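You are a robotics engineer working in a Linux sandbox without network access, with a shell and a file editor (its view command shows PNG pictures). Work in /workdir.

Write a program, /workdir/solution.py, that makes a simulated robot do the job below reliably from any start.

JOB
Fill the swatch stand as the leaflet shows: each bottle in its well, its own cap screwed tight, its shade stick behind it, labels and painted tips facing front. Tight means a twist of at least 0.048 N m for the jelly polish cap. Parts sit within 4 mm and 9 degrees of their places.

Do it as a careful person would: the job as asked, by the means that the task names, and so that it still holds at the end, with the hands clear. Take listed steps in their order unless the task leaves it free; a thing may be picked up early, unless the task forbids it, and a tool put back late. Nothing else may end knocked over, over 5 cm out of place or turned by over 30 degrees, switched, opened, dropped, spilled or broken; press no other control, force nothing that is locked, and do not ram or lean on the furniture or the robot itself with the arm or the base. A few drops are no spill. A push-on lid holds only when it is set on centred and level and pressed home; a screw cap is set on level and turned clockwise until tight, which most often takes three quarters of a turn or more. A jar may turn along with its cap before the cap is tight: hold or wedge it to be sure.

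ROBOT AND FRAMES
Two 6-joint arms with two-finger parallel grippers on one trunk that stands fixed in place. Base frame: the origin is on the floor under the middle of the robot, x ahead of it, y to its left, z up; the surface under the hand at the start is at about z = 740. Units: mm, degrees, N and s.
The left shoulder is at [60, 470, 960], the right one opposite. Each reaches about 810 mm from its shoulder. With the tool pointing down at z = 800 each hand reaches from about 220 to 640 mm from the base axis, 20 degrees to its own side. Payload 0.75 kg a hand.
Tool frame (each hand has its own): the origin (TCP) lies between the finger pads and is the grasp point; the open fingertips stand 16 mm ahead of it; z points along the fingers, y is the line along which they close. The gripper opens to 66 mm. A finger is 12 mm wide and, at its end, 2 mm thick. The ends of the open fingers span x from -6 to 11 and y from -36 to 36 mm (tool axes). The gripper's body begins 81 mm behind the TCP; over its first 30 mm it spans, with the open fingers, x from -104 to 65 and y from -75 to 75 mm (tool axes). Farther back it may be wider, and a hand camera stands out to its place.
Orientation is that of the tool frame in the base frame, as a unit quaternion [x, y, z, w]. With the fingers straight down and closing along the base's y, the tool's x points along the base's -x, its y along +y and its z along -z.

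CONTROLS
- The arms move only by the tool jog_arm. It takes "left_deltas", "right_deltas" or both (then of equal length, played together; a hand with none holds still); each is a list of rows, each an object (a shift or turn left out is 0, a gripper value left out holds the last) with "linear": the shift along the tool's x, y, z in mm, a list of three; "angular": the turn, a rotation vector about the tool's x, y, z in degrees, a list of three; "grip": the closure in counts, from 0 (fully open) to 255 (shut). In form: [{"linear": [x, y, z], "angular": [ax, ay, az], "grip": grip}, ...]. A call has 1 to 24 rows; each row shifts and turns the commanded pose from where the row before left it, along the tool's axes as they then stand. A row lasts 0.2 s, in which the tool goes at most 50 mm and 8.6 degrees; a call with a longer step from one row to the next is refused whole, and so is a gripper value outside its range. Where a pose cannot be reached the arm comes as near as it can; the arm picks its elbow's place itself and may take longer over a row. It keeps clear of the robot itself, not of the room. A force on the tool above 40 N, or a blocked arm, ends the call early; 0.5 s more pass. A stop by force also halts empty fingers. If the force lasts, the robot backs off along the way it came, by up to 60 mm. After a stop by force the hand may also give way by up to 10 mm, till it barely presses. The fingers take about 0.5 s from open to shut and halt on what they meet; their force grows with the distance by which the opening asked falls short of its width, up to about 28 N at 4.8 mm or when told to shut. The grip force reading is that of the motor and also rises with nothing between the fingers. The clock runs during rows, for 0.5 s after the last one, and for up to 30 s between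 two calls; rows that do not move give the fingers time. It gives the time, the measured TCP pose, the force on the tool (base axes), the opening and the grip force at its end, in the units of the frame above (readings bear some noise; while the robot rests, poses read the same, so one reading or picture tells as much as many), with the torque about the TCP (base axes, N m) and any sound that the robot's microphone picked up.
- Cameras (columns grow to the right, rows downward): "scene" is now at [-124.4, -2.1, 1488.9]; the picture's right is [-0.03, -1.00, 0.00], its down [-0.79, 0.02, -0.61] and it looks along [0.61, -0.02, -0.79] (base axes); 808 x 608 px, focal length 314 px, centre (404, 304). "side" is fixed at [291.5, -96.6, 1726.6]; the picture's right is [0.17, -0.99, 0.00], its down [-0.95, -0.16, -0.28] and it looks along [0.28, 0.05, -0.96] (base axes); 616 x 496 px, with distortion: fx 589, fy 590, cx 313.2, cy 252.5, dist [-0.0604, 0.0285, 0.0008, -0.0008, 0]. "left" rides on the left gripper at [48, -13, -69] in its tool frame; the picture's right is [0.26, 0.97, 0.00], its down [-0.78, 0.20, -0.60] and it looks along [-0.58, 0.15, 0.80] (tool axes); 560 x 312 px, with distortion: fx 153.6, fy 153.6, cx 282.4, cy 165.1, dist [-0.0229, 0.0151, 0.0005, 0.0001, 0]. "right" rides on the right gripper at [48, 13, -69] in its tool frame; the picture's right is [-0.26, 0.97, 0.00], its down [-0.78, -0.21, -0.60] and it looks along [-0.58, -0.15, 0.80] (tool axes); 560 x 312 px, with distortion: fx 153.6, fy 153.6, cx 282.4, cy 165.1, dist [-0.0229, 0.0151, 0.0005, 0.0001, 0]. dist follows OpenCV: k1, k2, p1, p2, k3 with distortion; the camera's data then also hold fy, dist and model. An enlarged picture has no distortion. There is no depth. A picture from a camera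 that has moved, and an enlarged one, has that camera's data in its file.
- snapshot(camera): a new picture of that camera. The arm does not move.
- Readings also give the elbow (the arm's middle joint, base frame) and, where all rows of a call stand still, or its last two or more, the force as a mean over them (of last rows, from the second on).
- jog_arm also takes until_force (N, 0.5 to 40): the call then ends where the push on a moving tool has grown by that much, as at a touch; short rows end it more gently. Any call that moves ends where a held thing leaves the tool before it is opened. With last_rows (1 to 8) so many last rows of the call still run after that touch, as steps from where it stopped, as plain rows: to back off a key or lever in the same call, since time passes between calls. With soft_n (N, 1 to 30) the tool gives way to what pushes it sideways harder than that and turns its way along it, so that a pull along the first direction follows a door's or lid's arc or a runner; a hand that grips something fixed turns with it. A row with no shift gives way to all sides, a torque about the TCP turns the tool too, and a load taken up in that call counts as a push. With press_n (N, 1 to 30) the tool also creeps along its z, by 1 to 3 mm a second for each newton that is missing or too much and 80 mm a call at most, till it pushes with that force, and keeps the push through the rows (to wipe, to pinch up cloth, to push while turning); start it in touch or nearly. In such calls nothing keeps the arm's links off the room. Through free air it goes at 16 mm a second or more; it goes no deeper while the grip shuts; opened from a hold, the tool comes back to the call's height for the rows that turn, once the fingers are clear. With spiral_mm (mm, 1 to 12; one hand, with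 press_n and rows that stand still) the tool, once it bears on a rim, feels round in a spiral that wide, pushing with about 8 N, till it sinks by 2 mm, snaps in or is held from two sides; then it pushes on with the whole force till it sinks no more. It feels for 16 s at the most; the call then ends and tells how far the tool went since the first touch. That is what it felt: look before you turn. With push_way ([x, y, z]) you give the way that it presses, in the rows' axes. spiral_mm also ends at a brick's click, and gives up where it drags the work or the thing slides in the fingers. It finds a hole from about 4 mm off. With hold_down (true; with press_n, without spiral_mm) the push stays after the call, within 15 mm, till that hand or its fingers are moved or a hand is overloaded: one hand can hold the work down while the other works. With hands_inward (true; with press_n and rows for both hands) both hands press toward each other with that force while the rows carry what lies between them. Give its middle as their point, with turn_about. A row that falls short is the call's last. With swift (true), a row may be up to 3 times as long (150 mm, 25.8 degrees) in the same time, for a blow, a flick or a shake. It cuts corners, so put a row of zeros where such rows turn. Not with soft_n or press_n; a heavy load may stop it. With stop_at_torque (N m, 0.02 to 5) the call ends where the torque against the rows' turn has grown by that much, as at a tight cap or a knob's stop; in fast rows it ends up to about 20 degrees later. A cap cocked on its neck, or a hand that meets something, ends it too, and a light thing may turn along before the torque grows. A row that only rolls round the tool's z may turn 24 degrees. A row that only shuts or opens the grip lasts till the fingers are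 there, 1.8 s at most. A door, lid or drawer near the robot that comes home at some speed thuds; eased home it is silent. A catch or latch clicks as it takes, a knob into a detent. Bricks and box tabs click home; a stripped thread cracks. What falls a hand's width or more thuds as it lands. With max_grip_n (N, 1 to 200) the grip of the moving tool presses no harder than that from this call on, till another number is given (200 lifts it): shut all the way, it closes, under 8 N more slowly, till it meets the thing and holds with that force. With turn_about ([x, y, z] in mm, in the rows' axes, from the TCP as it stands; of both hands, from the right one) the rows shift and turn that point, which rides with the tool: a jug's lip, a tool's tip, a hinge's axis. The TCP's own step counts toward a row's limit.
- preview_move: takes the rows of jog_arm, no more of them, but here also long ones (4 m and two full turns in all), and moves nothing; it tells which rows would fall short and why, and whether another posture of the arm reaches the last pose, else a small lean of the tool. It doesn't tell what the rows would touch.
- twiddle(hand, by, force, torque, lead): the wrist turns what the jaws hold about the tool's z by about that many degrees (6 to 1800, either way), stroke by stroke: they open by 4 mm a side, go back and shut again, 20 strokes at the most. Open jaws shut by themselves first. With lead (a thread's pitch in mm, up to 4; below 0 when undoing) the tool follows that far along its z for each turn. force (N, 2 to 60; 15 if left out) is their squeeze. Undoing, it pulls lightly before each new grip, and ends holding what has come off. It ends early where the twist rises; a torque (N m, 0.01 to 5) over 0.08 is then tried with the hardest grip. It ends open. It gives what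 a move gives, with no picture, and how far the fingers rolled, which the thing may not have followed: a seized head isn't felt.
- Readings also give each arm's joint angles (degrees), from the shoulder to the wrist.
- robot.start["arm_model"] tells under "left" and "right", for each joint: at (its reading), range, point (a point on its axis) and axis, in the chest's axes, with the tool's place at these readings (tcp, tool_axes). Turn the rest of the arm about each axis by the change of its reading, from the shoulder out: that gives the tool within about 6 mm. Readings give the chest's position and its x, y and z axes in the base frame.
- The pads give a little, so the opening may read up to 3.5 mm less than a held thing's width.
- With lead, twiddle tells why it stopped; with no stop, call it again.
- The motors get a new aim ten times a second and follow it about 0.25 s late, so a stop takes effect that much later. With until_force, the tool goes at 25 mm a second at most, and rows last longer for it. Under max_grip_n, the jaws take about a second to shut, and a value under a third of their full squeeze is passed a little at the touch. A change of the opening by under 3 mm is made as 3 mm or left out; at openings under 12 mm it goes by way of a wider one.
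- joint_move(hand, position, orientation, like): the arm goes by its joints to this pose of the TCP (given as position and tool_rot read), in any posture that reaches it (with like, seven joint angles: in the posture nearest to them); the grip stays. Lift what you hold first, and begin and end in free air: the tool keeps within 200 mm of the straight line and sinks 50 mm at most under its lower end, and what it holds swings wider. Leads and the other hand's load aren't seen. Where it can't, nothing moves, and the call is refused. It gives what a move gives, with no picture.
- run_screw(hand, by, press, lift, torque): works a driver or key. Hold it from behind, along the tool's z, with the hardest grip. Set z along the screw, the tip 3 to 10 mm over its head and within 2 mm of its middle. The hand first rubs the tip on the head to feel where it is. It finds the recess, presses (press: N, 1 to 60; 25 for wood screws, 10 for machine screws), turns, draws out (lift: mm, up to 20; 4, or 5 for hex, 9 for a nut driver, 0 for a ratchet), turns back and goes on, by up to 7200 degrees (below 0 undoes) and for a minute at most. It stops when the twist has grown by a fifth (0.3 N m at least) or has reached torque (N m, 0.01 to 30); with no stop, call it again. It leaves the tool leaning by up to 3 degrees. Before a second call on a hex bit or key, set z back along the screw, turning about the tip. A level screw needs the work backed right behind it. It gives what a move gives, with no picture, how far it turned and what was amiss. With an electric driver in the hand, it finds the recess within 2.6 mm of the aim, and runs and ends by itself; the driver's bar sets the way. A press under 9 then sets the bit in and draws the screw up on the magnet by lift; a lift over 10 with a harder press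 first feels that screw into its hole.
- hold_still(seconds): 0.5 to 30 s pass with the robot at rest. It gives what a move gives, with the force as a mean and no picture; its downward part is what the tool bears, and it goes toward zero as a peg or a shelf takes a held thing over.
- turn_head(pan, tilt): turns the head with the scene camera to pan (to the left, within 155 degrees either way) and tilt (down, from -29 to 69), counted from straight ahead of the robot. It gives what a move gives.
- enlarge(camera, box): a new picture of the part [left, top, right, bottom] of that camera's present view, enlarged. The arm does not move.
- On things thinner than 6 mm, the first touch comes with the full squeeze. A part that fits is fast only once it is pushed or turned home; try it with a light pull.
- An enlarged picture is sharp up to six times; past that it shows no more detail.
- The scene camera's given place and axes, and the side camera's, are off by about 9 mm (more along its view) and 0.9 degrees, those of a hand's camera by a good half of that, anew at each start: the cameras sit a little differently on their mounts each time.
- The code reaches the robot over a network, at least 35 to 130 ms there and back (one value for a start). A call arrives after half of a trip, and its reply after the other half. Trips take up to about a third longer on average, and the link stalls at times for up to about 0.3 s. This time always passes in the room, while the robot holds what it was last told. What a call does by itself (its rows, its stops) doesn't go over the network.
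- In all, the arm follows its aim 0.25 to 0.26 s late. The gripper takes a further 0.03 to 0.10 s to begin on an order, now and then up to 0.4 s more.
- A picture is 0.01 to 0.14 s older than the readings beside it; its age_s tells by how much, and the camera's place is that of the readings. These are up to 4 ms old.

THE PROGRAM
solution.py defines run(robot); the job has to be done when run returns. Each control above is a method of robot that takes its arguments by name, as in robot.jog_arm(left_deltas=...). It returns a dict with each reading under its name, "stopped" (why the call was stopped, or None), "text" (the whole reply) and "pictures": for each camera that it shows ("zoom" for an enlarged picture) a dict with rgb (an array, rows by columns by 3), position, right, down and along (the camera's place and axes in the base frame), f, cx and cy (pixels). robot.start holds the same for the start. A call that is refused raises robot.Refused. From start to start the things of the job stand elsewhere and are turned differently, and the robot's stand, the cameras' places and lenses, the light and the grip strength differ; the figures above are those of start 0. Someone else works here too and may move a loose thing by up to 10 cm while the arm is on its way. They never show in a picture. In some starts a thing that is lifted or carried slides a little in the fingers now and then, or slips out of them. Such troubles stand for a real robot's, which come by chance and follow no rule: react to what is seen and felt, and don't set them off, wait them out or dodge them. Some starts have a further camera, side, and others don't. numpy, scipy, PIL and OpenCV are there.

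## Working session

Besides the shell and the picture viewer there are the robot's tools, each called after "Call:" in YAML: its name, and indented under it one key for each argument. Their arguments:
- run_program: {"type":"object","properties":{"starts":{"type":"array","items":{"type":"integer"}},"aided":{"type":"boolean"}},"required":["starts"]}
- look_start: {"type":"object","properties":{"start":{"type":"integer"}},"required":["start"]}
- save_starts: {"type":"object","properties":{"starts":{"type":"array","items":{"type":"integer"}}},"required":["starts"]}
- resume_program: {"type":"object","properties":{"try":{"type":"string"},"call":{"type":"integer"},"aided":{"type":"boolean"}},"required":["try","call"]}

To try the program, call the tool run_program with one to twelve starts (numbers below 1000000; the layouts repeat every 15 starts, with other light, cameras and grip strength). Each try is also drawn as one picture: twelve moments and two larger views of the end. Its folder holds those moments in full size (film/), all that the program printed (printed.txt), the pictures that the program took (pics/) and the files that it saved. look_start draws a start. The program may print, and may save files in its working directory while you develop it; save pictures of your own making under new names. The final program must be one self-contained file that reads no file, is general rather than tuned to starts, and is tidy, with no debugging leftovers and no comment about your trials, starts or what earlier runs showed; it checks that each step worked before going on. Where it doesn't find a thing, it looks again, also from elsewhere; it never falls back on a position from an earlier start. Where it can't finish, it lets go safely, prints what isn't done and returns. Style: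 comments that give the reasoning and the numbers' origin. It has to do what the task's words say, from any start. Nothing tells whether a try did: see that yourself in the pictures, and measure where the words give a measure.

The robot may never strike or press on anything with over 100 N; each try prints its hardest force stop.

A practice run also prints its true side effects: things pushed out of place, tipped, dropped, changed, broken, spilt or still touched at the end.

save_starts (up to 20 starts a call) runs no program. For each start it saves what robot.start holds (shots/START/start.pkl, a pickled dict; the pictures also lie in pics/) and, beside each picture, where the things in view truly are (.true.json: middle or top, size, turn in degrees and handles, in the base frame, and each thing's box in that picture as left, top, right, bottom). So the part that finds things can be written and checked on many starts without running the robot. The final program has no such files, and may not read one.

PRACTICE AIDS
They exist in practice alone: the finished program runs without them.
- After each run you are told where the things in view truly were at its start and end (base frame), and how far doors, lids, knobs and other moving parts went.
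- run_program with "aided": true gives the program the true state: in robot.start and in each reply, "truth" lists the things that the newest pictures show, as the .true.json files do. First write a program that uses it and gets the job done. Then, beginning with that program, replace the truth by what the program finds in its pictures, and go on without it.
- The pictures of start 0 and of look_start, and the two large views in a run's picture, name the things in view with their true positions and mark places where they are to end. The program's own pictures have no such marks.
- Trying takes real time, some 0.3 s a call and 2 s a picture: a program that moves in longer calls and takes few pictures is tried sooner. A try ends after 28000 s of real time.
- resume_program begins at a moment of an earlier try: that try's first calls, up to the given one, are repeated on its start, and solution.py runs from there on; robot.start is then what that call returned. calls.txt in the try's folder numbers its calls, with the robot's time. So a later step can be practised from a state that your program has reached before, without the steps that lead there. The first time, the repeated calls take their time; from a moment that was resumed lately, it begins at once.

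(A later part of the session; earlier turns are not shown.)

```bash
cd /workdir && cat runs/035_start149/out.txt | cut -c1-260 | tail -120
```

```text
   nudge (-0.6 1.4 -1) (-0.6 -0.2 1) v(-0.8 -0.3 -2.0) w(-1.5 0.5 -6.1)
  held 20 21 #67 98.7. 0.5 97.7. 1.1 0.82/0.73/0.92/0.73/0.84/0.83 d [ 0.1 -0.1  0.4 -0.2 -0.1 -0.1] at [ -1.9 115.6  -6.3   0.9  -1.    0.6] TRUE-est [ 0.1 -0.3 -0.7] y-91.0 t1
  ENTERED 9
  lower [-0.3  0.3  0.2  1.3 -0.8  1.5] at [ -0.2 114.7 -12.5]
  see 22 #71 98.7. 0.4 0.89/0.87 d [ 0.2 -0.   0.4  0.1 -0.7  0.6] at [ -1.4 114.8 -12.4  -0.   -0.2   0.7] TRUE-est [ 1.9  0.3 -0.6] y-91.0 t0
TAKE cap 01 Snow  #72 clock 144 real 197 cpu 26 stand [-0.8  0.4  0.3]
 plan right tilt 58 res 23 elbow 123 [ -61. -281.    5.   -0.    0.   45.]  cpu 0.0
  see 23 #77 969.5 1.7 0.95/0.91/0.53/0.39/0.80/0.74/0.53/0.39/0.80/0.74 d [ 0.3  0.3  0.  -0.   0.3  0.1] at [ -60.7 -280.2    5.5    0.2   -0.     0. ] TRUE-est [0.2 0.2 0.2] y-90.0 t0
   nudge (-1.4 -0.6 -1)
  see 24 #79 979.6 0.7 0.88/0.90 d [ 0.1 -0.1  0.   0.1  0.1  0.1] at [ -60.6 -280.1    5.6    0.    -0.1    0.1] TRUE-est [0.1 0.1 0.1] y-90.0 t0
   nudge (0.8 -0.5 -1)
  see 25 #81 979.6 0.1 0.79/0.85 d [-0.6 -0.3  0.   0.8  0.1 -1. ] at [ -59.9 -280.1    4.6   -0.3    0.5    0.1] TRUE-est [-0.6  0.   1.1] y-90.0 t0
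  shut 15.50 21.60
  held 26 #84 97996 0.6 0.83 d [-0.3 -0.1 -0.1  0.5  0.9  0.9] at [ -57.6 -278.    44.7   -0.9    1.1    0.5] TRUE-est [ 0.2 -0.1  1. ] y-90.0 t1
PUT cap 01 Snow  #84 clock 171 real 230 cpu 31 stand [-1.5  0.6  0.3]
 plan right tilt 58 res 8 elbow 44 [ -2. 115.  20.   0.   0. -15.] final cpu 0.0
  held 27 28 #89 96.5. 2.6 96.70 10.5 0.33/0.57/0.87/0.69/0.88/0.65 d [ 1.2  0.3 -0.3  2.   1.5 -3. ] at [ -1.3 115.2  55.8   1.1  -0.4 -15. ] TRUE-est [-2.3 -2.2 -0.1] y-104.0 t1
   nudge (-0.8 -1.6 -3)
  held 29 30 #92 96.6. 1.2 97.60 9.9 0.90/0.71 d [-0.1  0.2 -0.4 -0.1 -0.   1. ] at [  0.4 115.6  54.4   0.6   0.3 -14.7] TRUE-est [-1.9 -1.6 -0.7] y-104.0 t1
   nudge (-0.0 -0.1 1) v(-0.7 -0.2 -3.9)
  held 31 32 #96 96.6. 0.9 98.49 1.5 0.88/0.79 d [-0.   0.1  0.1 -0.2 -0.2 -0.6] at [ -0.9 116.3  46.5   0.5   0.5 -15.1] TRUE-est [-1.7 -2.3 -0.8] y-104.0 t1
  ENTERED 7
   nudge (-0.7 -0.4 -0)
  held 33 34 #99 96.5. 0.7 97.67 0.2 0.98/0.86 d [-0.1 -0.   0.2 -0.4 -0.1 -0.6] at [ -0.9 116.1  31.    0.1   0.  -14.4] TRUE-est [-1.6 -2.1 -0.3] y-104.0 t1
   nudge (-0.9 -0.2 -1) (0.7 -0.8 -0) (0.0 1.3 -0) (-1.1 0.2 -0) v(-0.2 0.6 0.6)
  held 35 36 #106 97.5. 1.0 97.65 1.5 0.98/0.89 d [ 0.1  0.   0.1  0.4  0.  -0.6] at [ -0.3 116.4  27.   -0.1   0.4 -14.7] TRUE-est [-1.2 -1.4 -0.3] y-104.0 t1
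   nudge ^(1.3 2.3 10.2) (0.4 -0.0 -1) v(0.6 -0.0 -3.0) v(-0.1 0.5 -5.0)
  held 37 38 #112 87.5. 0.4 97.65 0.3 0.98/0.92 d [ 0.1 -0.3 -0.3 -0.3  0.3 -0.3] at [ -0.6 116.8  21.7   0.2   0.3 -15.1] TRUE-est [-0.9 -1.8  0. ] y-104.0 t1
  ENTERED 16
  see 39 #115 97.6. 0.4 0.68/0.74 d [-0.1 -0.1 -0.   0.4 -0.2 -0.3] at [ -0.2 116.5  19.7  -0.1   0.1   0.2] TRUE-est [-0.2 -1.5  2. ] y-104.0 t0
TAKE stick 01 Snow  #116 clock 231 real 362 cpu 41 stand [-0.3  1.5  0.2]
 plan right tilt 52 res 7 elbow 81 [  84. -195.  -22.   -2.   -0.    0.]  cpu 0.2
  see 40 #120 9...7 1.0 0.82/0.82 d [-0.1 -0.   0.1 -0.1 -0.1  0.3] at [  84.4 -195.1  -21.3   -2.1    0.     0.5] TRUE-est [-1.1  0.1 -0.6] y-90.0 t3
   nudge (-1.9 1.5 -1)
  see 41 #122 9...7 0.4 0.78/0.80 d [-0.  -0.  -0.2 -0.  -0.   0. ] at [  84.4 -195.2  -21.3   -2.1    0.1    0.2] TRUE-est [-1.1  0.1 -0.6] y-90.0 t3
   nudge (-0.6 0.2 -1)
  see 42 #124 6...6 0.3 0.88/0.91 d [ 0.  -0.  -0.1 -0.1  0.  -0. ] at [  84.3 -195.1  -21.4   -2.1    0.     0.1] TRUE-est [-1.   0.1 -0.6] y-90.0 t3
  shut 9.40 21.30
  held 43 #127 9...7 0.4 0.86 d [-0.5 -0.9 -0.1  1.   0.5 -0.2] at [  86.6 -196.    10.    -3.2    0.7    0. ] TRUE-est [-0.2  0.5 -1. ] y-89.0 t2
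PUT stick 01 Snow  #127 clock 250 real 390 cpu 43 stand [-0.3  1.5  0.2]
 plan right tilt 41 res 24 elbow 62 [ -39.   97.  -23.  -97.  -26.    0. -100.]  cpu 0.2
  held 44 45 #132 98... 3.0 98... 3.6 0.90/0.93 d [-1.5  0.6  0.  -1.4 -0.6 -4.5] at [ -42.2   95.6   -7.5  -96.7  -25.5    1.5 -100. ] TRUE-est [ 0.  -1.9 -0.2] y104.0 t89
   nudge (0.1 0.7 0)
  held 46 47 #135 99... 0.2 98... 0.5 0.99/0.96 d [-0.7  0.1 -0.2  0.1 -0.2 -0.5] at [ -38.7   97.5  -16.3  -96.7  -25.5    0.5 -100. ] TRUE-est [-0.5 -1.8  0.1] y104.0 t90
   nudge (0.4 0.4 1)
  held 48 49 #138 99... 0.5 98... 0.4 1.00/0.95 d [-0.5  0.  -0.1 -0.3 -0.2 -0.6] at [ -38.8   97.1  -19.5  -96.7  -25.5    0.  -100. ] TRUE-est [-0.3 -2.4  0.5] y104.0 t90
  see 50 #142 99... 0.6 0.97 d [-0.   0.1 -0.1  0.3 -0.2 -0. ] at [ -39.7   96.4  -22.6  -96.5  -26.1    0.2 -100. ] TRUE-est [-0.5 -1.4 -0.5] y105.0 t90
TAKE stick 01 Snow  #143 clock 279 real 450 cpu 45 stand [0.1 2.9 0.3]
 plan left tilt 28 res 21 elbow 55 [ -40.   96.  -23.  -97.  -26.    0. -100.]  cpu 0.0
  see 51 #149 98... 3.8 0.96/0.96/0.91/0.38/0.88/0.47/0.56/0.62/0.52/0.96/0.91/0.38/0.88/0.47/0.56/0.62/0.52/0.96/0.32/0.90/0.86/0.43/0.60/0.54/0.60/0.78 d [ 0.1 -0.2 -0.2  0.4 -1.3 -0.3] at [ -39.4   95.1  -23.   -96.6  -25.7   -0.2 -100. ] TRUE-est [-0.8 -0.
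   nudge (-0.4 -1.1 1)
  see 52 #151 99... 0.4 0.95 d [-0.   0.1 -0.1  0.  -0.1 -0.2] at [ -39.3   95.   -23.2  -96.7  -25.6   -0.  -100. ] TRUE-est [-0.8 -0.2  0.2] y105.0 t90
   nudge (-0.4 -0.2 -1)
  see 53 #153 99... 0.3 0.95 d [-0.   0.1 -0.1  0.   0.  -0.1] at [ -39.3   95.   -23.3  -96.7  -25.5    0.1 -100. ] TRUE-est [-0.8 -0.3  0.2] y105.0 t90
  shut 9.40 21.60
  held 54 #156 98... 0.4 0.83 d [-0.2  1.4 -0.5  1.1 -0.7 -1.5] at [ -39.    96.4    2.8  -96.7  -25.2    3.  -100. ] TRUE-est [-1.1 -0.8  0.7] y105.0 t90
PUT stick 01 Snow  #156 clock 309 real 489 cpu 50 stand [-0.3  1.   0.2]
 plan left tilt 61 res 25 elbow 56 [ 44. 116. -18.   0.   0.   0.] final cpu 0.0
  held 55 56 #161 8..9. 1.7 98.6. 3.7 0.85/0.57/0.85/0.62/0.26/0.66 d [-0.1  1.2  0.6  0.7 -0.2  1.8] at [ 42.9 117.2  17.9   1.9  -0.1   1.1] TRUE-est [-0.1 -0.1 -1.9] y-89.0 t3
   nudge (-1.4 -0.5 -1)
  held 57 58 #164 98.8. 0.3 98.7. 1.5 0.97/0.79 d [-0.4 -0.   0.2 -0.2 -0.4  0.1] at [ 43.4 114.3   4.    0.1   0.3   0.1] TRUE-est [ 0.   0.4 -1. ] y-90.0 t1
   nudge (-0.3 0.2 1) v(-0.3 -0.2 -1.8) v(-0.6 -0.1 -5.4)
  held 59 60 #169 98.8. 0.3 98.6. 0.6 0.95/0.75 d [-0.1 -0.3  0.1  0.1 -0.4 -0.3] at [ 43.2 115.7  -5.7   0.1   0.2   0.8] TRUE-est [ 0.2  0.2 -1.3] y-89.0 t1
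  ENTERED 8
  lower [-0.3 -0.1  0.1  0.4 -0.9  1.4] at [ 43.7 114.4 -17.6]
  see 61 #173 98.8. 0.3 0.77/0.73 d [ 0.3 -1.  -0.3 -0.1 -0.6  1. ] at [ 43.2 114.7 -17.   -1.   -0.3   0.1] TRUE-est [ 2.2  0.5 -1. ] y-90.0 t1
TAKE bottle 03 Ice  #174 clock 343 real 562 cpu 54 stand [-0.5 -0.   0.4]
 plan left tilt 28 res 18 elbow 89 [-27. 280. -24.  -0.   0.  95.]  cpu 0.2
  see 62 #177 97.6. 0.8 0.78/0.85 d [ 0.1  0.   0.6  0.1  0.1 -0. ] at [-26.7 280.4 -24.1  -0.   -0.1  95.9] TRUE-est [ 0.2 -0.4  0.1] y4.0 t0
   nudge (0.9 -0.3 0)
  see 63 #179 9..6. 0.1 0.68/0.72 d [ 0.1  0.   0.4  0.   0.1 -0. ] at [-26.6 280.5 -24.1   0.   -0.1  96.3] TRUE-est [ 0.1 -0.4  0.1] y4.0 t0
   nudge (-0.2 -0.3 1)
  see 64 #181 9..9. 0.2 0.29/0.40 d [-0. -0. -0. -0.  0. -0.] at [-26.6 280.5 -24.1   0.   -0.1  96.3] TRUE-est [ 0.1 -0.4  0.1] y4.0 t0
PRINT Trying again, since bottle 03 Ice is not where it was thought to be.
RECOVER  #181 clock 356 real 577 cpu 56 stand [-0.5 -0.1  0.4]
LOOK_ROUND  #186 clock 363 real 583 cpu 56 stand [-0.5 -0.1  0.4]
FIND #192 [65, 66, 67] b1:20 b2:10[-61 190 -24   0   0  -1] b3:8[-27 280 -24   0   0  96] b4:9[-61 280 -24   0   0  -2] b5:9[-11 190 -24   0   0   1] b6:9[-75 229 -24   0   0 120] c1:18 c2:10 c3:10 c4:10 c5:9 c6:8 s1:19 s2:9 s3:8 s4:8 s5:8 s6:8 blocks [0. 0. 0
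TAKE bottle 03 Ice  #192 clock 372 real 597 cpu 59 stand [-0.9  0.4  0.2]
 plan left tilt 28 res 19 elbow 89 [-27. 280. -24.   0.  -0.  96.]  cpu 0.3
  see 68 #196 97.6. 0.3 0.74/0.75/0.74/0.81/0.49/0.74/0.81/0.49/0.58/0.59/0.78/0.78/0.59/0.58/0.33/0.30/0.29/0.45/0.35/0.45 d [ 0.1  0.   0.1  0.1  0.1 -0. ] at [-26.6 280.5 -24.1   0.   -0.2  96.5] TRUE-est [ 0.1 -0.4  0.1] y4.0 t0
   nudge (0.3 -1.2 2)
  see 69 #198 9..6. 0.2 0.61/0.61 d [ 0.1  0.   0.1  0.   0.  -0. ] at [-26.6 280.5 -24.2   0.   -0.2  96.6] TRUE-est [ 0.1 -0.5  0.2] y4.0 t0
   nudge (0.1 -0.3 0)
  see 70 #200 9..9. 0.2 0.31/0.30 d [-0. -0. -0. -0.  0.  0.] at [-26.6 280.5 -24.2   0.   -0.2  96.6] TRUE-est [ 0.1 -0.5  0.2] y4.0 t0
PRINT Trying again, since bottle 03 Ice is not where it was thought to be.
RECOVER  #200 clock 393 real 619 cpu 62 stand [-0.9  0.4  0.2]
LOOK_ROUND  #204 clock 400 real 624 cpu 62 stand [-0.9  0.4  0.2]
FIND #210 [71, 72, 73] b1:20 b2:10[-61 190 -24   0   0  -1] b3:8[-27 280 -24   0   0  97] b4:9[-61 280 -24   0   0  -2] b5:9[-11 190 -24   0   0   1] b6:9[-75 229 -24   0   0 120] c1:19 c2:10 c3:10 c4:10 c5:9 c6:9 s1:19 s2:9 s3:8 s4:8 s5:8 s6:8 blocks [0. 0. 0
TAKE bottle 03 Ice  #210 clock 408 real 639 cpu 65 stand [-1.   0.4  0.2]
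 plan left tilt 28 res 19 elbow 89 [-27. 280. -24.   0.  -0.  97.]  cpu 0.2
  see 74 #214 98.7. 0.2 0.79/0.86 d [0.2 0.  0.6 0.2 0.2 0.1] at [-26.4 280.7 -24.1   0.   -0.4  97.1] TRUE-est [-0.1 -0.6  0.1] y4.0 t0
   nudge (0.0 -0.7 1)
  see 75 #216 9..6. 0.2 0.60/0.57 d [0.1 0.  0.1 0.1 0.  0. ] at [-26.3 280.8 -24.1   0.1  -0.5  97.1] TRUE-est [-0.2 -0.6  0.1] y4.0 t0
   nudge (0.5 -1.1 0)
  see 76 #218 7..9. 0.1 0.26/0.30 d [ 0.  0. -0.  0. -0.  0.] at [-26.3 280.8 -24.1   0.1  -0.5  97.1] TRUE-est [-0.2 -0.6  0.1] y4.0 t0
PRINT Trying again, since bottle 03 Ice is not where it was thought to be.
RECOVER  #218 clock 428 real 657 cpu 66 stand [-1.   0.3  0.2]
LOOK_ROUND  #222 clock 434 real 663 cpu 66 stand [-1.   0.3  0.2]
FIND #228 [77, 78, 79] b1:20 b2:10[-61 190 -24   0   0  -1] b3:7[-27 281 -24   0   0  97] b4:9[-61 280 -24   0   0  -1] b5:9[-11 190 -24   0   0   1] b6:9[-75 229 -24   0   0 120] c1:19 c2:10 c3:9 c4:10 c5:9 c6:8 s1:19 s2:9 s3:8 s4:8 s5:8 s6:8 blocks [0. 0. 0.
TAKE bottle 03 Ice  #228 clock 443 real 677 cpu 69 stand [-1.   0.3  0.2]
 plan left tilt 28 res 19 elbow 88 [-27. 281. -24.   0.  -0.  97.]  cpu 0.1
  see 80 #232 99.8. 0.5 0.78/0.73 d [ 0.1  0.   0.1  0.1  0.1 -0.1] at [-26.5 280.8 -24.2   0.   -0.6  97.2] TRUE-est [-0.  -0.6  0.2] y4.0 t0
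   nudge (0.2 -1.4 0)
  see 81 #234 9..5. 0.1 0.61/0.60 d [0.  0.  0.  0.  0.1 0. ] at [-26.5 280.8 -24.2   0.   -0.6  97.2] TRUE-est [-0.  -0.6  0.2] y4.0 t0
   nudge (0.8 -0.9 1)
  see 82 #236 8..8. 0.1 0.25/0.33 d [-0.  0. -0. -0.  0. -0.] at [-26.5 280.8 -24.2   0.   -0.6  97.2] TRUE-est [-0.  -0.6  0.2] y4.0 t0
PRINT Trying again, since bottle 03 Ice is not where it was thought to be.
RECOVER  #236 clock 463 real 695 cpu 70 stand [-1.   0.3  0.2]
LOOK_ROUND  #240 clock 469 real 701 cpu 70 stand [-1.   0.3  0.2]
FIND #246 [83, 84, 85] b1:20 b2:10[-61 190 -24   0   0  -1] b3:7[-27 281 -24   0  -1  97] b4:9[-61 280 -24   0   0  -1] b5:9[-11 190 -24   0   0   1] b6:9[-75 229 -24   0   0 120] c1:19 c2:10 c3:9 c4:10 c5:9 c6:8 s1:19 s2:9 s3:8 s4:8 s5:8 s6:8 blocks [0. 0. 0.
TAKE bottle 03 Ice  #246 clock 478 real 715 cpu 73 stand [-1.   0.3  0.2]
 plan left tilt 28 res 20 elbow 88 [-27. 281. -24.  -0.  -1.  97.]  cpu 0.2
  see 86 #250 99.7. 0.2 0.77/0.75 d [ 0.  -0.  -0.   0.1  0.  -0. ] at [-26.4 280.8 -24.3  -0.   -0.6  97.1] TRUE-est [-0.1 -0.6  0.3] y4.0 t0
   nudge (0.2 -0.6 1)
  see 87 #252 9..6. 0.2 0.61/0.63 d [ 0.   0.   0.1 -0.   0.   0.1] at [-26.4 280.8 -24.3   0.   -0.7  97.2] TRUE-est [-0.1 -0.6  0.3] y4.0 t0
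   nudge (0.0 -0.4 1)
  see 88 #254 9..8. 0.1 0.23/0.29 d [-0.  0. -0. -0.  0. -0.] at [-26.4 280.8 -24.3   0.   -0.7  97.2] TRUE-est [-0.1 -0.6  0.3] y4.0 t0
PRINT Trying again, since bottle 03 Ice is not where it was thought to be.
ABORT
END #254 clock 497 real 734 cpu 74 pics 101
```

```bash
cd /workdir && cat src/a_geom.py src/b_model.py
```

```text
import math
from collections import namedtuple
from functools import cached_property
from itertools import product

import cv2
import numpy as np
from scipy.ndimage import gaussian_filter1d
from scipy.spatial import ConvexHull
from scipy.spatial.distance import cdist
from scipy.spatial.transform import Rotation

# --------------------------------------------------------------------------------------
# Poses: 4 x 4 matrices, in mm and degrees
# --------------------------------------------------------------------------------------
X, Y, Z = np.eye(3)
HERE = np.eye(4)
RAD = math.pi / 180


def turn(vector):
    """The rotation matrix of a rotation vector."""
    return cv2.Rodrigues(np.asarray(vector, float) * RAD)[0]


def turn_of(matrix):
    """The rotation vector of a rotation matrix (or of a pose)."""
    return Rotation.from_matrix(matrix[:3, :3]).as_rotvec() / RAD


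def pose(rotation=np.eye(3), position=(0, 0, 0)):
    result = np.eye(4)
    result[:3, :3], result[:3, 3] = rotation, position
    return result


def shift(vector):
    return pose(position=vector)


def above(frame, height):
    return shift(height * Z) @ frame


def inverse(frame):
    return pose(frame[:3, :3].T, -frame[:3, :3].T @ frame[:3, 3])


def apply(frame, points):
    return np.asarray(points) @ frame[:3, :3].T + frame[:3, 3]


def unit(vectors):
    return vectors / (np.linalg.norm(vectors, axis=-1, keepdims=True) + 1e-12)


def motion(twist, pivot):
    """The motion that turns about pivot by twist[:3] and then shifts by twist[3:]."""
    rotation = turn(twist[:3])
    return pose(rotation, pivot + twist[3:] - rotation @ pivot)


def twist_between(start, end, point=(0, 0, 0)):
    """Turn from one pose to another, and the shift of a point that rides with them."""
    return np.r_[turn_of(end @ inverse(start)), apply(end, point) - apply(start, point)]


def between(start, end, share):
    return motion(share * twist_between(start, end), start[:3, 3]) @ start


def repivot(old, new):
    """The matrix that turns a small twist about one pivot into the same twist about another."""
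    result = np.eye(6)
    result[3:, :3] = np.cross(np.eye(3), new - old).T * RAD
    return result


def spread(turns, shifts, axes=np.eye(3)):
    """The covariance of a twist, from standard deviations about and along the given axes."""
    both = np.kron(np.eye(2), axes)
    return both @ np.diag(np.r_[turns * np.ones(3), shifts * np.ones(3)] ** 2) @ both.T


def yaw_of(frame):
    return math.atan2(frame[1, 0], frame[0, 0]) / RAD


def hand_pose(position, yaw=0, tilt=0):
    """Fingers down, swung forward by tilt, then turned about the vertical by yaw."""
    return pose(turn(yaw * Z) @ turn((180 - tilt) * Y), position)


# --------------------------------------------------------------------------------------
# Shapes: everything is made of convex solids
# --------------------------------------------------------------------------------------
class Solid:
    """A convex solid, with its planes and with marks along its edges.

    step is the way in which the colour changes from the solid to what lies beside it in a
    picture (zero where that isn't known).
    """

    def __init__(self, corners, step=(0, 0, 0), spacing=1.5):
        self.corners = np.array(corners, float)
        self.step = unit(np.array(step, float))
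        hull = ConvexHull(self.corners)
        self.planes = np.unique(hull.equations.round(4), axis=0)
        self.middle = (self.corners.min(0) + self.corners.max(0)) / 2
        self.radius = np.linalg.norm(self.corners - self.middle, axis=1).max()
        marks, left_over = [], spacing / 2
        for face, others in enumerate(hull.neighbors):
            for k, other in enumerate(others):
                normals = hull.equations[[face, other], :3]
                if other > face and normals[0] @ normals[1] < 0.9999:
                    a, b = self.corners[np.delete(hull.simplices[face], k)]
                    length = np.linalg.norm(b - a)
                    marks += [[a + (b - a) * s / length, (b - a) / length, *normals]
                              for s in np.arange(left_over, length, spacing)]
                    left_over = (left_over - length) % spacing
        self.marks = np.array(marks)    # point, direction and the two faces' normals
        self.points = np.vstack([self.corners, self.marks[::math.ceil(4 / spacing), 0]])

    def outline(self, eye):
        """The marks that lie on the outline as seen from eye: point, direction, outward."""
        facing = ((self.marks[:, :1] - eye) * self.marks[:, 2:]).sum(2)
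        marks = self.marks[facing[:, 0] * facing[:, 1] < 0]
        return np.stack([marks[:, 0], marks[:, 1], unit(marks[:, 2] + marks[:, 3]),
                         np.tile(self.step, (len(marks), 1))], 1)

    def distance(self, points):
        """How far the points lie outside (never more than the true distance)."""
        return (points @ self.planes[:, :3].T + self.planes[:, 3]).max(-1)

    def hides(self, eye, points, reach=1.0):
        """Whether the sight lines to the points, lengthened by reach, cut the solid."""
        near = self.planes[:, :3] @ eye + self.planes[:, 3] + 0.1
        rate = (points - eye) @ self.planes[:, :3].T
        rate[abs(rate) < 1e-9] = 1e-9
        crossing = -near / rate
        return (np.where(rate < 0, crossing, 0).max(1).clip(0)
                < np.where(rate > 0, crossing, reach).min(1).clip(None, reach))


def box(xs, ys, zs, **more):
    return Solid([(x, y, z) for x in xs for y in ys for z in zs], **more)


def ring(radius, z, sides=24):
    angles = np.arange(sides) * 2 * math.pi / sides
    return np.c_[radius * np.cos(angles), radius * np.sin(angles), np.full(sides, z)]


def rounded(half_x, half_y, radius, z):
    """The corners of a level rectangle with rounded corners."""
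    angles = np.linspace(0, math.pi / 2, 4)
    return np.array([(sx * (half_x - radius + radius * math.cos(a)),
                      sy * (half_y - radius + radius * math.sin(a)), z)
                     for sx in (1, -1) for sy in (1, -1) for a in angles])


def grid(xs, ys, zs):
    return np.array(list(product(xs, ys, zs)), float)


def gap(movers, fixed, least=25):
    """The least distance between two lists of (solid, pose); below zero where they overlap."""
    middles = np.array([apply(frame, solid.middle) for solid, frame in fixed])
    radii = np.array([solid.radius for solid, _ in fixed])
    for solid, frame in movers:
        apart = np.linalg.norm(middles - apply(frame, solid.middle), axis=1) - radii - solid.radius
        for k in np.flatnonzero(apart < least):
            other, relative = fixed[k][0], inverse(fixed[k][1]) @ frame
            distance = other.distance(apply(relative, solid.points)).min()
            if distance < least + 20:       # else no edge of the other can come nearer
                least = min(least, distance, solid.distance(apply(inverse(relative), other.points)).min())
    return least


# --------------------------------------------------------------------------------------
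# Bodies: everything whose pose is learnt from pictures
# --------------------------------------------------------------------------------------
class Belief:
    """The poses of all bodies and the covariance of all their errors, as one Kalman filter.

    A picture only shows how a body lies to a camera. Whether it was the body, the hand or the
    arm's joints that were off is decided by how sure each of them was.
    """
    pose = HERE     # it bears the bodies that stand on their own

    def __init__(self):
        self.belief, self.bodies, self.doubt = self, [], np.zeros((0, 0))

    def rates(self, pivot):
        return np.zeros((6, len(self.doubt)))

    def refresh(self):
        for body in self.bodies:
            body.refresh()

    def correct(self, change):
        for body in self.bodies:
            body.correct(change[body.span])
        self.refresh()

    def save(self):
        return self.doubt.copy(), [(body.bearer, body.place) for body in self.bodies]

    def restore(self, saved):
        self.doubt = saved[0].copy()
        for body, state in zip(self.bodies, saved[1]):
            body.bearer, body.place = state
        self.refresh()


class Body:
    """It rides at a place on its bearer, and has six of the belief's unknowns: a twist in its own
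    frame. Without a bearer its pose is not known."""
    solids, middle = [], np.zeros(3)

    def __init__(self, bearer, place=HERE):
        self.belief, self.bearer, self.place = bearer.belief, bearer, place
        self.span = slice(len(self.belief.doubt), len(self.belief.doubt) + 6)
        self.belief.doubt = np.pad(self.belief.doubt, (0, 6))
        self.belief.bodies.append(self)
        self.refresh()

    @property
    def shapes(self):
        return [(solid, self.pose) for solid in self.solids] if self.bearer else []

    def refresh(self):
        self.pose = self.bearer.pose @ self.place if self.bearer else None

    def correct(self, change):
        self.place = self.place @ pose(turn(change[:3]), change[3:])

    def own_rates(self, pivot):
        return repivot(self.pose[:3, 3], pivot) @ np.kron(np.eye(2), self.pose[:3, :3])

    def rates(self, pivot):
        """Its twist about pivot for a unit change of each of the belief's unknowns."""
        rates = self.bearer.rates(pivot)
        rates[:, self.span] = self.own_rates(pivot)
        return rates

    def loosen(self, doubt, pivot=None):
        """Add to the doubt of its place the covariance of a twist about pivot, or about its middle."""
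        back = np.linalg.inv(self.own_rates(apply(self.pose, self.middle) if pivot is None else pivot))
        self.belief.doubt[self.span, self.span] += back @ doubt @ back.T

    def scale_doubt(self, factor):
        self.belief.doubt[self.span] *= factor
        self.belief.doubt[:, self.span] *= factor

    def move_to(self, bearer, frame=HERE):
        """Give it a new bearer and pose, as yet without doubt."""
        self.bearer, self.place = bearer, inverse(bearer.pose) @ frame if bearer else HERE
        self.scale_doubt(0)
        self.belief.refresh()


# --------------------------------------------------------------------------------------
# The kit, measured in enlarged pictures. All work is done in the frame in which the kit is
# first seen: its origin is the middle of the row of wells on the stand's top, x points to the
# back, y to the left.
# --------------------------------------------------------------------------------------
NAMES = ('01 Snow', '02 Coral', '03 Ice', '04 Blush', '05 Dusk', '06 Reef')
COLOURS = np.array([(235, 232, 228), (225, 100, 45), (115, 170, 220),
                    (220, 115, 160), (115, 60, 175), (25, 140, 120)], float)
# The colours less their grey. Beside a coloured part its hue fades; beside a white one any
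# edge counts.
HUES = unit(COLOURS - COLOURS.mean(1, keepdims=True)) * (np.arange(6) > 0)[:, None]
LIGHTER, DARKER = np.ones(3), -np.ones(3)
TABLE_Z, MAT_Z, MAT_FRONT = -32.0, -24.0, -95.0
WELLS = [np.array([0, 46 * (2.5 - i), 0]) for i in range(6)]
SLOTS = [well + 44.7 * X for well in WELLS]
LEAFLET = box((145, 400), (-450, 450), (TABLE_Z, 330), spacing=500)     # it stands somewhere in here
PLATFORM = box((-300, 230), (-700, 700), (600, 850), spacing=500)       # the robot's, in the base frame


def patch(middle, half_x, half_y, step, spacing):
    """A flat rectangle on the stand's top."""
    return box(middle[0] + np.array([-half_x, half_x]), middle[1] + np.array([-half_y, half_y]),
               (0, 0.02), step=step, spacing=spacing)


def sliding(angle, distance):
    """The doubt of a thing that may have slid on a level top."""
    return spread((0, 0, angle), (distance, distance, 0))


class Block(Body):
    """A box that bears things, with patches on its top. All but the table lie loose."""

    def __init__(self, bearer, solid, patches=()):
        super().__init__(bearer)
        self.solids, self.patches = [solid], list(patches)
        self.middle, self.top = solid.middle, solid.corners[:, 2].max()

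    def marks(self, view, screens):
        return visible_marks(view, self.solids + self.patches, self.pose, screens)

    def is_under(self, point):
        return self.solids[0].distance(np.r_[apply(inverse(self.pose), point)[:2], self.middle[2]]) < 0


class Kit:
    def __init__(self, belief):
        self.table = Block(belief, box((-400, 400), (-900, 900), (TABLE_Z - 50, TABLE_Z), spacing=500))
        self.mat = Block(belief, box((MAT_FRONT, 124.7), (-309.7, 309.7), (TABLE_Z, MAT_Z), step=LIGHTER, spacing=6))
        bars = [patch(well - 26.2 * X, 1.75, 18.95, (50, 60, 80) - colour, 3) for well, colour in zip(WELLS, COLOURS)]
        holes = ([patch(well, 8.7, 11.75, LIGHTER, 3) for well in WELLS]
                 + [patch(slot, 1.65, 5.75, LIGHTER, 2) for slot in SLOTS])
        self.stand = Block(self.mat, box((-30.4, 60.85), (-141.8, 141.8), (MAT_Z, 0), spacing=4), bars + holes)
        self.rack = Block(self.mat, box((-78, 7.9), (-298.2, -172.4), (MAT_Z, 5.7), step=DARKER, spacing=3))
        self.holders = [Block(self.mat, box((74.8, 96.6), (side * 178.4, side * 298), (MAT_Z, -5.2),
                                            step=DARKER, spacing=3)) for side in (1, -1)]
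        self.loose = [self.mat, self.stand, self.rack] + self.holders
        self.blocks = [self.table] + self.loose

    def block_under(self, point):
        return max((block for block in self.blocks if block.is_under(point)),
                   key=lambda block: block.top, default=self.table)


# --------------------------------------------------------------------------------------
# The hand, in the tool's frame
# --------------------------------------------------------------------------------------
def finger(side, sections, **more):
    """A finger of the shut hand, from cross-sections (z, x from, x to, y from, y to)."""
    return Solid([(x, side * y, z) for z, x0, x1, y0, y1 in sections
                  for x in (x0, x1) for y in (y0, y1)], **more)


# The fingers are wedges that lean inward, so they pinch with their ends.
WEDGE = ((16, -0.3, 9.7, -0.1, 1.55), (-20, -14.1, 15.9, 3.5, 17.6))
PINCH = np.array([4.7, 0, 16])      # the middle between their ends
FINGER_ENDS = {side: finger(side, WEDGE, step=LIGHTER, spacing=1) for side in (1, -1)}
FINGER_ROOTS = {side: finger(side, (WEDGE[1], (-45, -25, 30, 6.5, 26), (-81, -30, 32, 10, 26)), spacing=6)
                for side in (1, -1)}
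PALM = [box((-30, 30), (-75, 75), (-160, -81), spacing=12),      # rail and motor
        box((34, 65), (-27, 27), (-100, -62), spacing=6),        # camera
        box((-104, -30), (-30, 30), (-150, -81), spacing=12)]    # bracket


def finger_shapes(frame, opening, *sets):
    return [(fingers[side], frame @ shift(side * opening / 2 * Y)) for fingers in sets for side in (1, -1)]


def hand_shapes(frame, opening):
    return finger_shapes(frame, opening, FINGER_ENDS, FINGER_ROOTS) + [(solid, frame) for solid in PALM]


def grasp_of(height, yaw, tilt, depth=2):
    """The tool's pose in a part's frame with the fingers' ends depth mm past the part's axis."""
    return hand_pose(height * Z, yaw, tilt) @ shift(depth * Z - PINCH)


# --------------------------------------------------------------------------------------
# The parts. A part's z runs up its axis and its front faces -x.
# --------------------------------------------------------------------------------------
Grasp = namedtuple('Grasp', 'tool width cost final')    # final: the part can be set into its goal so


class Part(Body):
    """What each kind of part tells of itself:

    solids    its shape; the last two have its colour
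    middle    its centre of mass; painted is the middle of its colour
    printed   points on its number, and the way in which that faces
    stickers  where it may be white, whichever way it is turned
    rests     the turns in which it can lie or stand on a level top, the usual one first
    seats     (block, place) of the holes in which it may stand, its goal first; play is the
              doubt of its pose in one
    grasps    with a positive tilt the camera is on the side of its foot
    entries   (a point of it, the height of the mouth that this has to enter at its goal)
    tolerance how well it is lined up over such a mouth in x and y: half of what the mouth allows
    rock      how widely it may be rocked into such a mouth
    stages    (place on the mat, cost) where it can be put down for a new grip
    lift      how far it has to rise to be well clear of a seat
    """
    spins = [HERE]      # turns that leave it as it is
    stickers, rock = [], 0

    def __init__(self, kit, shade):
        super().__init__(kit.table)
        self.move_to(None)
        self.kit, self.shade, self.name = kit, shade, f'{type(self).__name__.lower()} {NAMES[shade]}'
        self.final_grip = False

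    @property
    def seat_poses(self):
        return [block.pose @ place for block, place in self.seats]

    @property
    def goal(self):
        return self.seat_poses[0]

    @property
    def at_rest(self):
        return isinstance(self.bearer, Block)

    def marks(self, view, screens):
        return visible_marks(view, self.solids, self.pose, screens, True)

    def resting(self, rotation, point, over, level):
        """Its pose when it rests on a level top with a point of it over a place."""
        lowest = min((solid.corners @ rotation[2]).min() for solid in self.solids)
        return pose(rotation, np.r_[over[:2] - (rotation @ point)[:2], level - lowest])

    def fits_seat(self, frame, seat):
        """Whether a pose is one in a seat. There it can't be more than a little out of true."""
        miss = inverse(seat) @ frame
        askew = min(np.linalg.norm(turn_of(miss @ spin)) for spin in self.spins)
        return askew < 15 and np.linalg.norm(miss[:3, 3] * (1, 1, 0.6)) < 4

    def is_at(self, seat):
        return self.at_rest and self.fits_seat(self.pose, seat)

    def lay(self, frame, slack=1.0):
        """Take it to be at rest at about this pose: in a seat, or else on whatever is under it."""
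        for (block, _), seat in zip(self.seats, self.seat_poses):
            if self.fits_seat(frame, seat):
                self.move_to(block, seat)
                return self.loosen(self.play, seat[:3, 3])
        over, rotation = apply(frame, self.middle), frame[:3, :3]
        up = max(((rest @ spin[:3, :3])[2] for rest in self.rests for spin in self.spins), key=rotation[2].dot)
        level = Rotation.align_vectors([Z], [rotation @ up])[0].as_matrix() @ rotation
        block = self.kit.block_under(over)
        self.move_to(block, self.resting(level, self.middle, over, block.top))
        self.loosen(spread((0.5, 0.5, 7), (3, 3, 0.4)) * slack ** 2)


class Bottle(Part):
    """Body and neck; the origin is under its foot."""
    middle, painted, lift = 16 * Z, 18 * Z, 28
    printed = grid([-8], np.arange(-5, 5.1, 0.5), np.arange(16, 26.1, 0.5)), -X
    stickers = [box((side * 7.8, side * 8), (-7.5, 7.5), (9, 26), spacing=9) for side in (1, -1)]
    rests = [np.eye(3), turn(90 * Y), turn(-90 * Y), turn(90 * X), turn(-90 * X)]
    play = spread((1, 1, 4), (0.7, 0.7, 0.3))
    grasps = [Grasp(grasp_of(21, yaw, tilt), 16 if yaw % 180 else 22, yaw % 180 / 60 + abs(tilt - 36) / 60,
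                    yaw == 0 and 20 <= tilt <= 60)
              for yaw in (0, 90, 180, 270)
              for tilt in (-90, -70, -55, -25, 0, 12, 20, 28, 36, 44, 52, 60, 75, 90, 110)]
    entries, tolerance, rock = [(0 * Z, 0)], np.array([0.9, 0.9]), 1.5

    def __init__(self, kit, shade):
        super().__init__(kit, shade)
        levels = ((2.2, 0), (0.7, 0.9), (0, 2.6), (0, 28.3), (0.8, 30.1), (2.6, 30.9))
        body = [rounded(8 - inset, 11.1 - inset, 3.9 - 0.7 * inset, z) for inset, z in levels]
        self.solids = [Solid(np.vstack(corners), -HUES[shade])
                       for corners in (body, [ring(5.15, 30.5), ring(5.15, 39.8)])]
        self.seats = [(kit.stand, shift(WELLS[shade] - 13 * Z))]

    def stages(self, middle):
        return [(pose(turn(yaw * Z), (x, middle + y, z)), cost)
                for x, z, cost in ((-66, MAT_Z, 0), (-130, TABLE_Z, 0.6), (-180, TABLE_Z, 1))
                for y in (-120, -60, -30, 0, 30, 60, 120) for yaw in range(0, 360, 15)]


class Cap(Part):
    """Body and brush; the origin is the middle of its rim."""
    middle, painted, lift = 15 * Z, 15 * Z, 36
    printed = grid(np.arange(-4, 4.1, 0.5), np.arange(-4, 4.1, 0.5), [34.3]), Z
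    stickers = [Solid(np.vstack([ring(6.6, 34.2), ring(6.6, 34.3)]), spacing=9)]
    rests = [turn(90 * Y), turn(180 * Y)]
    spins = [pose(turn(angle * Z)) for angle in range(0, 360, 15)]
    play = spread((1.5, 1.5, 0.1), (1.2, 1.2, 1.5))
    grasps = [Grasp(grasp_of(21, 0, tilt), 16.4, abs(tilt - 32) / 60, 12 <= tilt <= 65)
              for tilt in (-90, -70, -55, 0, 12, 20, 28, 36, 44, 52, 58, 65, 75, 90, 110, 130)]
    entries, tolerance = [(-24 * Z, 27), (0 * Z, 27)], np.array([0.7, 0.7])

    def __init__(self, kit, shade, bottle):
        super().__init__(kit, shade)
        self.solids = [Solid(np.vstack(corners), -HUES[shade]) for corners in (
            [ring(8.2, 0), ring(8.2, 33.7), ring(7.6, 34.3)], [ring(1.5, 0.4, 8), ring(1.5, -24, 8)])]
        # Set on, its rim is at 22; tight, at 18.
        self.seats = [(kit.stand, shift(WELLS[shade] + 20 * Z))] + [
            (kit.rack, shift(hole)) for hole in grid((-60.5, -10.5), (-190, -235, -280), [kit.rack.top])]
        self.bottle = bottle

    @property
    def goal(self):
        """It follows the bottle's neck, since the bottle has play in its well."""
        seat = self.seat_poses[0]
        if self.bottle.is_at(self.bottle.goal):
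            seat[:2, 3] = apply(self.bottle.pose, 40 * Z)[:2]
        return seat

    def stages(self, middle):
        """It can only be laid on its side, where it may roll, so these are dear."""
        return [(self.resting(turn(yaw * Z) @ self.rests[0], self.middle, np.array([-170, middle + y]), TABLE_Z), 4)
                for y in (-150, 0, 150) for yaw in range(0, 360, 30)]


class Stick(Part):
    """A clear blade and the two halves of an arched, painted tip; the origin is under its foot."""
    middle, painted, lift = 47 * Z, 88 * Z, 28
    printed = grid([-0.7], np.arange(-4, 4.1, 0.4), np.arange(51, 63.1, 0.4)), -X
    rests = [turn(90 * Y), turn(-90 * Y)]
    play = spread((1.2, 1.5, 3), (0.6, 0.5, 0.4))
    # Held any higher, its foot is out of the camera's view.
    grasps = [Grasp(grasp_of(69, 0, tilt, 4), 10.3, abs(tilt - 40) / 40, tilt <= 68)
              for tilt in (28, 36, 44, 50, 56, 62, 68, 75)]
    entries, tolerance = [(0 * Z, 0)], np.array([0.45, 0.9])

    def __init__(self, kit, shade):
        super().__init__(kit, shade)
        # Only the foot and the tip show where it is lengthwise, so they get the most marks.
        blade = [Solid([(x, side * y, z) for x in (-0.7, 0.7) for side in (1, -1) for y, z in edge], spacing=spacing)
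                 for edge, spacing in ((((3.7, 0), (5.15, 1.6), (5.15, 5)), 0.6),
                                       (((5.15, 2), (5.15, 73.5), (2.5, 78)), 2))]
        arch = ((-1.5, -0.3, 75.9), (-1.2, 2, 76.2), (-0.1, 4.2, 77.4), (0.9, 5.45, 79.3))
        halves = [[(x + d, side * y, z) for x, y, low in arch for d in (0, 0.5) for z in (low, 100)]
                  for side in (1, -1)]
        self.solids = blade + [Solid(half, -HUES[shade], 0.8) for half in halves]
        # In the holders the sticks lean forward by their play.
        self.seats = [(kit.stand, shift(SLOTS[shade] - 18 * Z))] + [
            (holder, pose(turn(-2.3 * Y), (84.3, side * y, -21.6)))
            for holder, side in zip(kit.holders, (1, -1)) for y in (195, 238, 281)]

    def stages(self, middle):
        """It is laid face up on the mat with its upper part over the front edge, where the
        fingers can reach round it. Its centre of mass stays 11 mm inside of that edge."""
        return [(pose(turn(yaw * Z) @ self.rests[0], (MAT_FRONT, middle + y, MAT_Z + 0.7)) @ shift(-58 * Z), 0)
                for y in range(-60, 61, 15) for yaw in (145, 155, 165, 195, 205, 215)]
```

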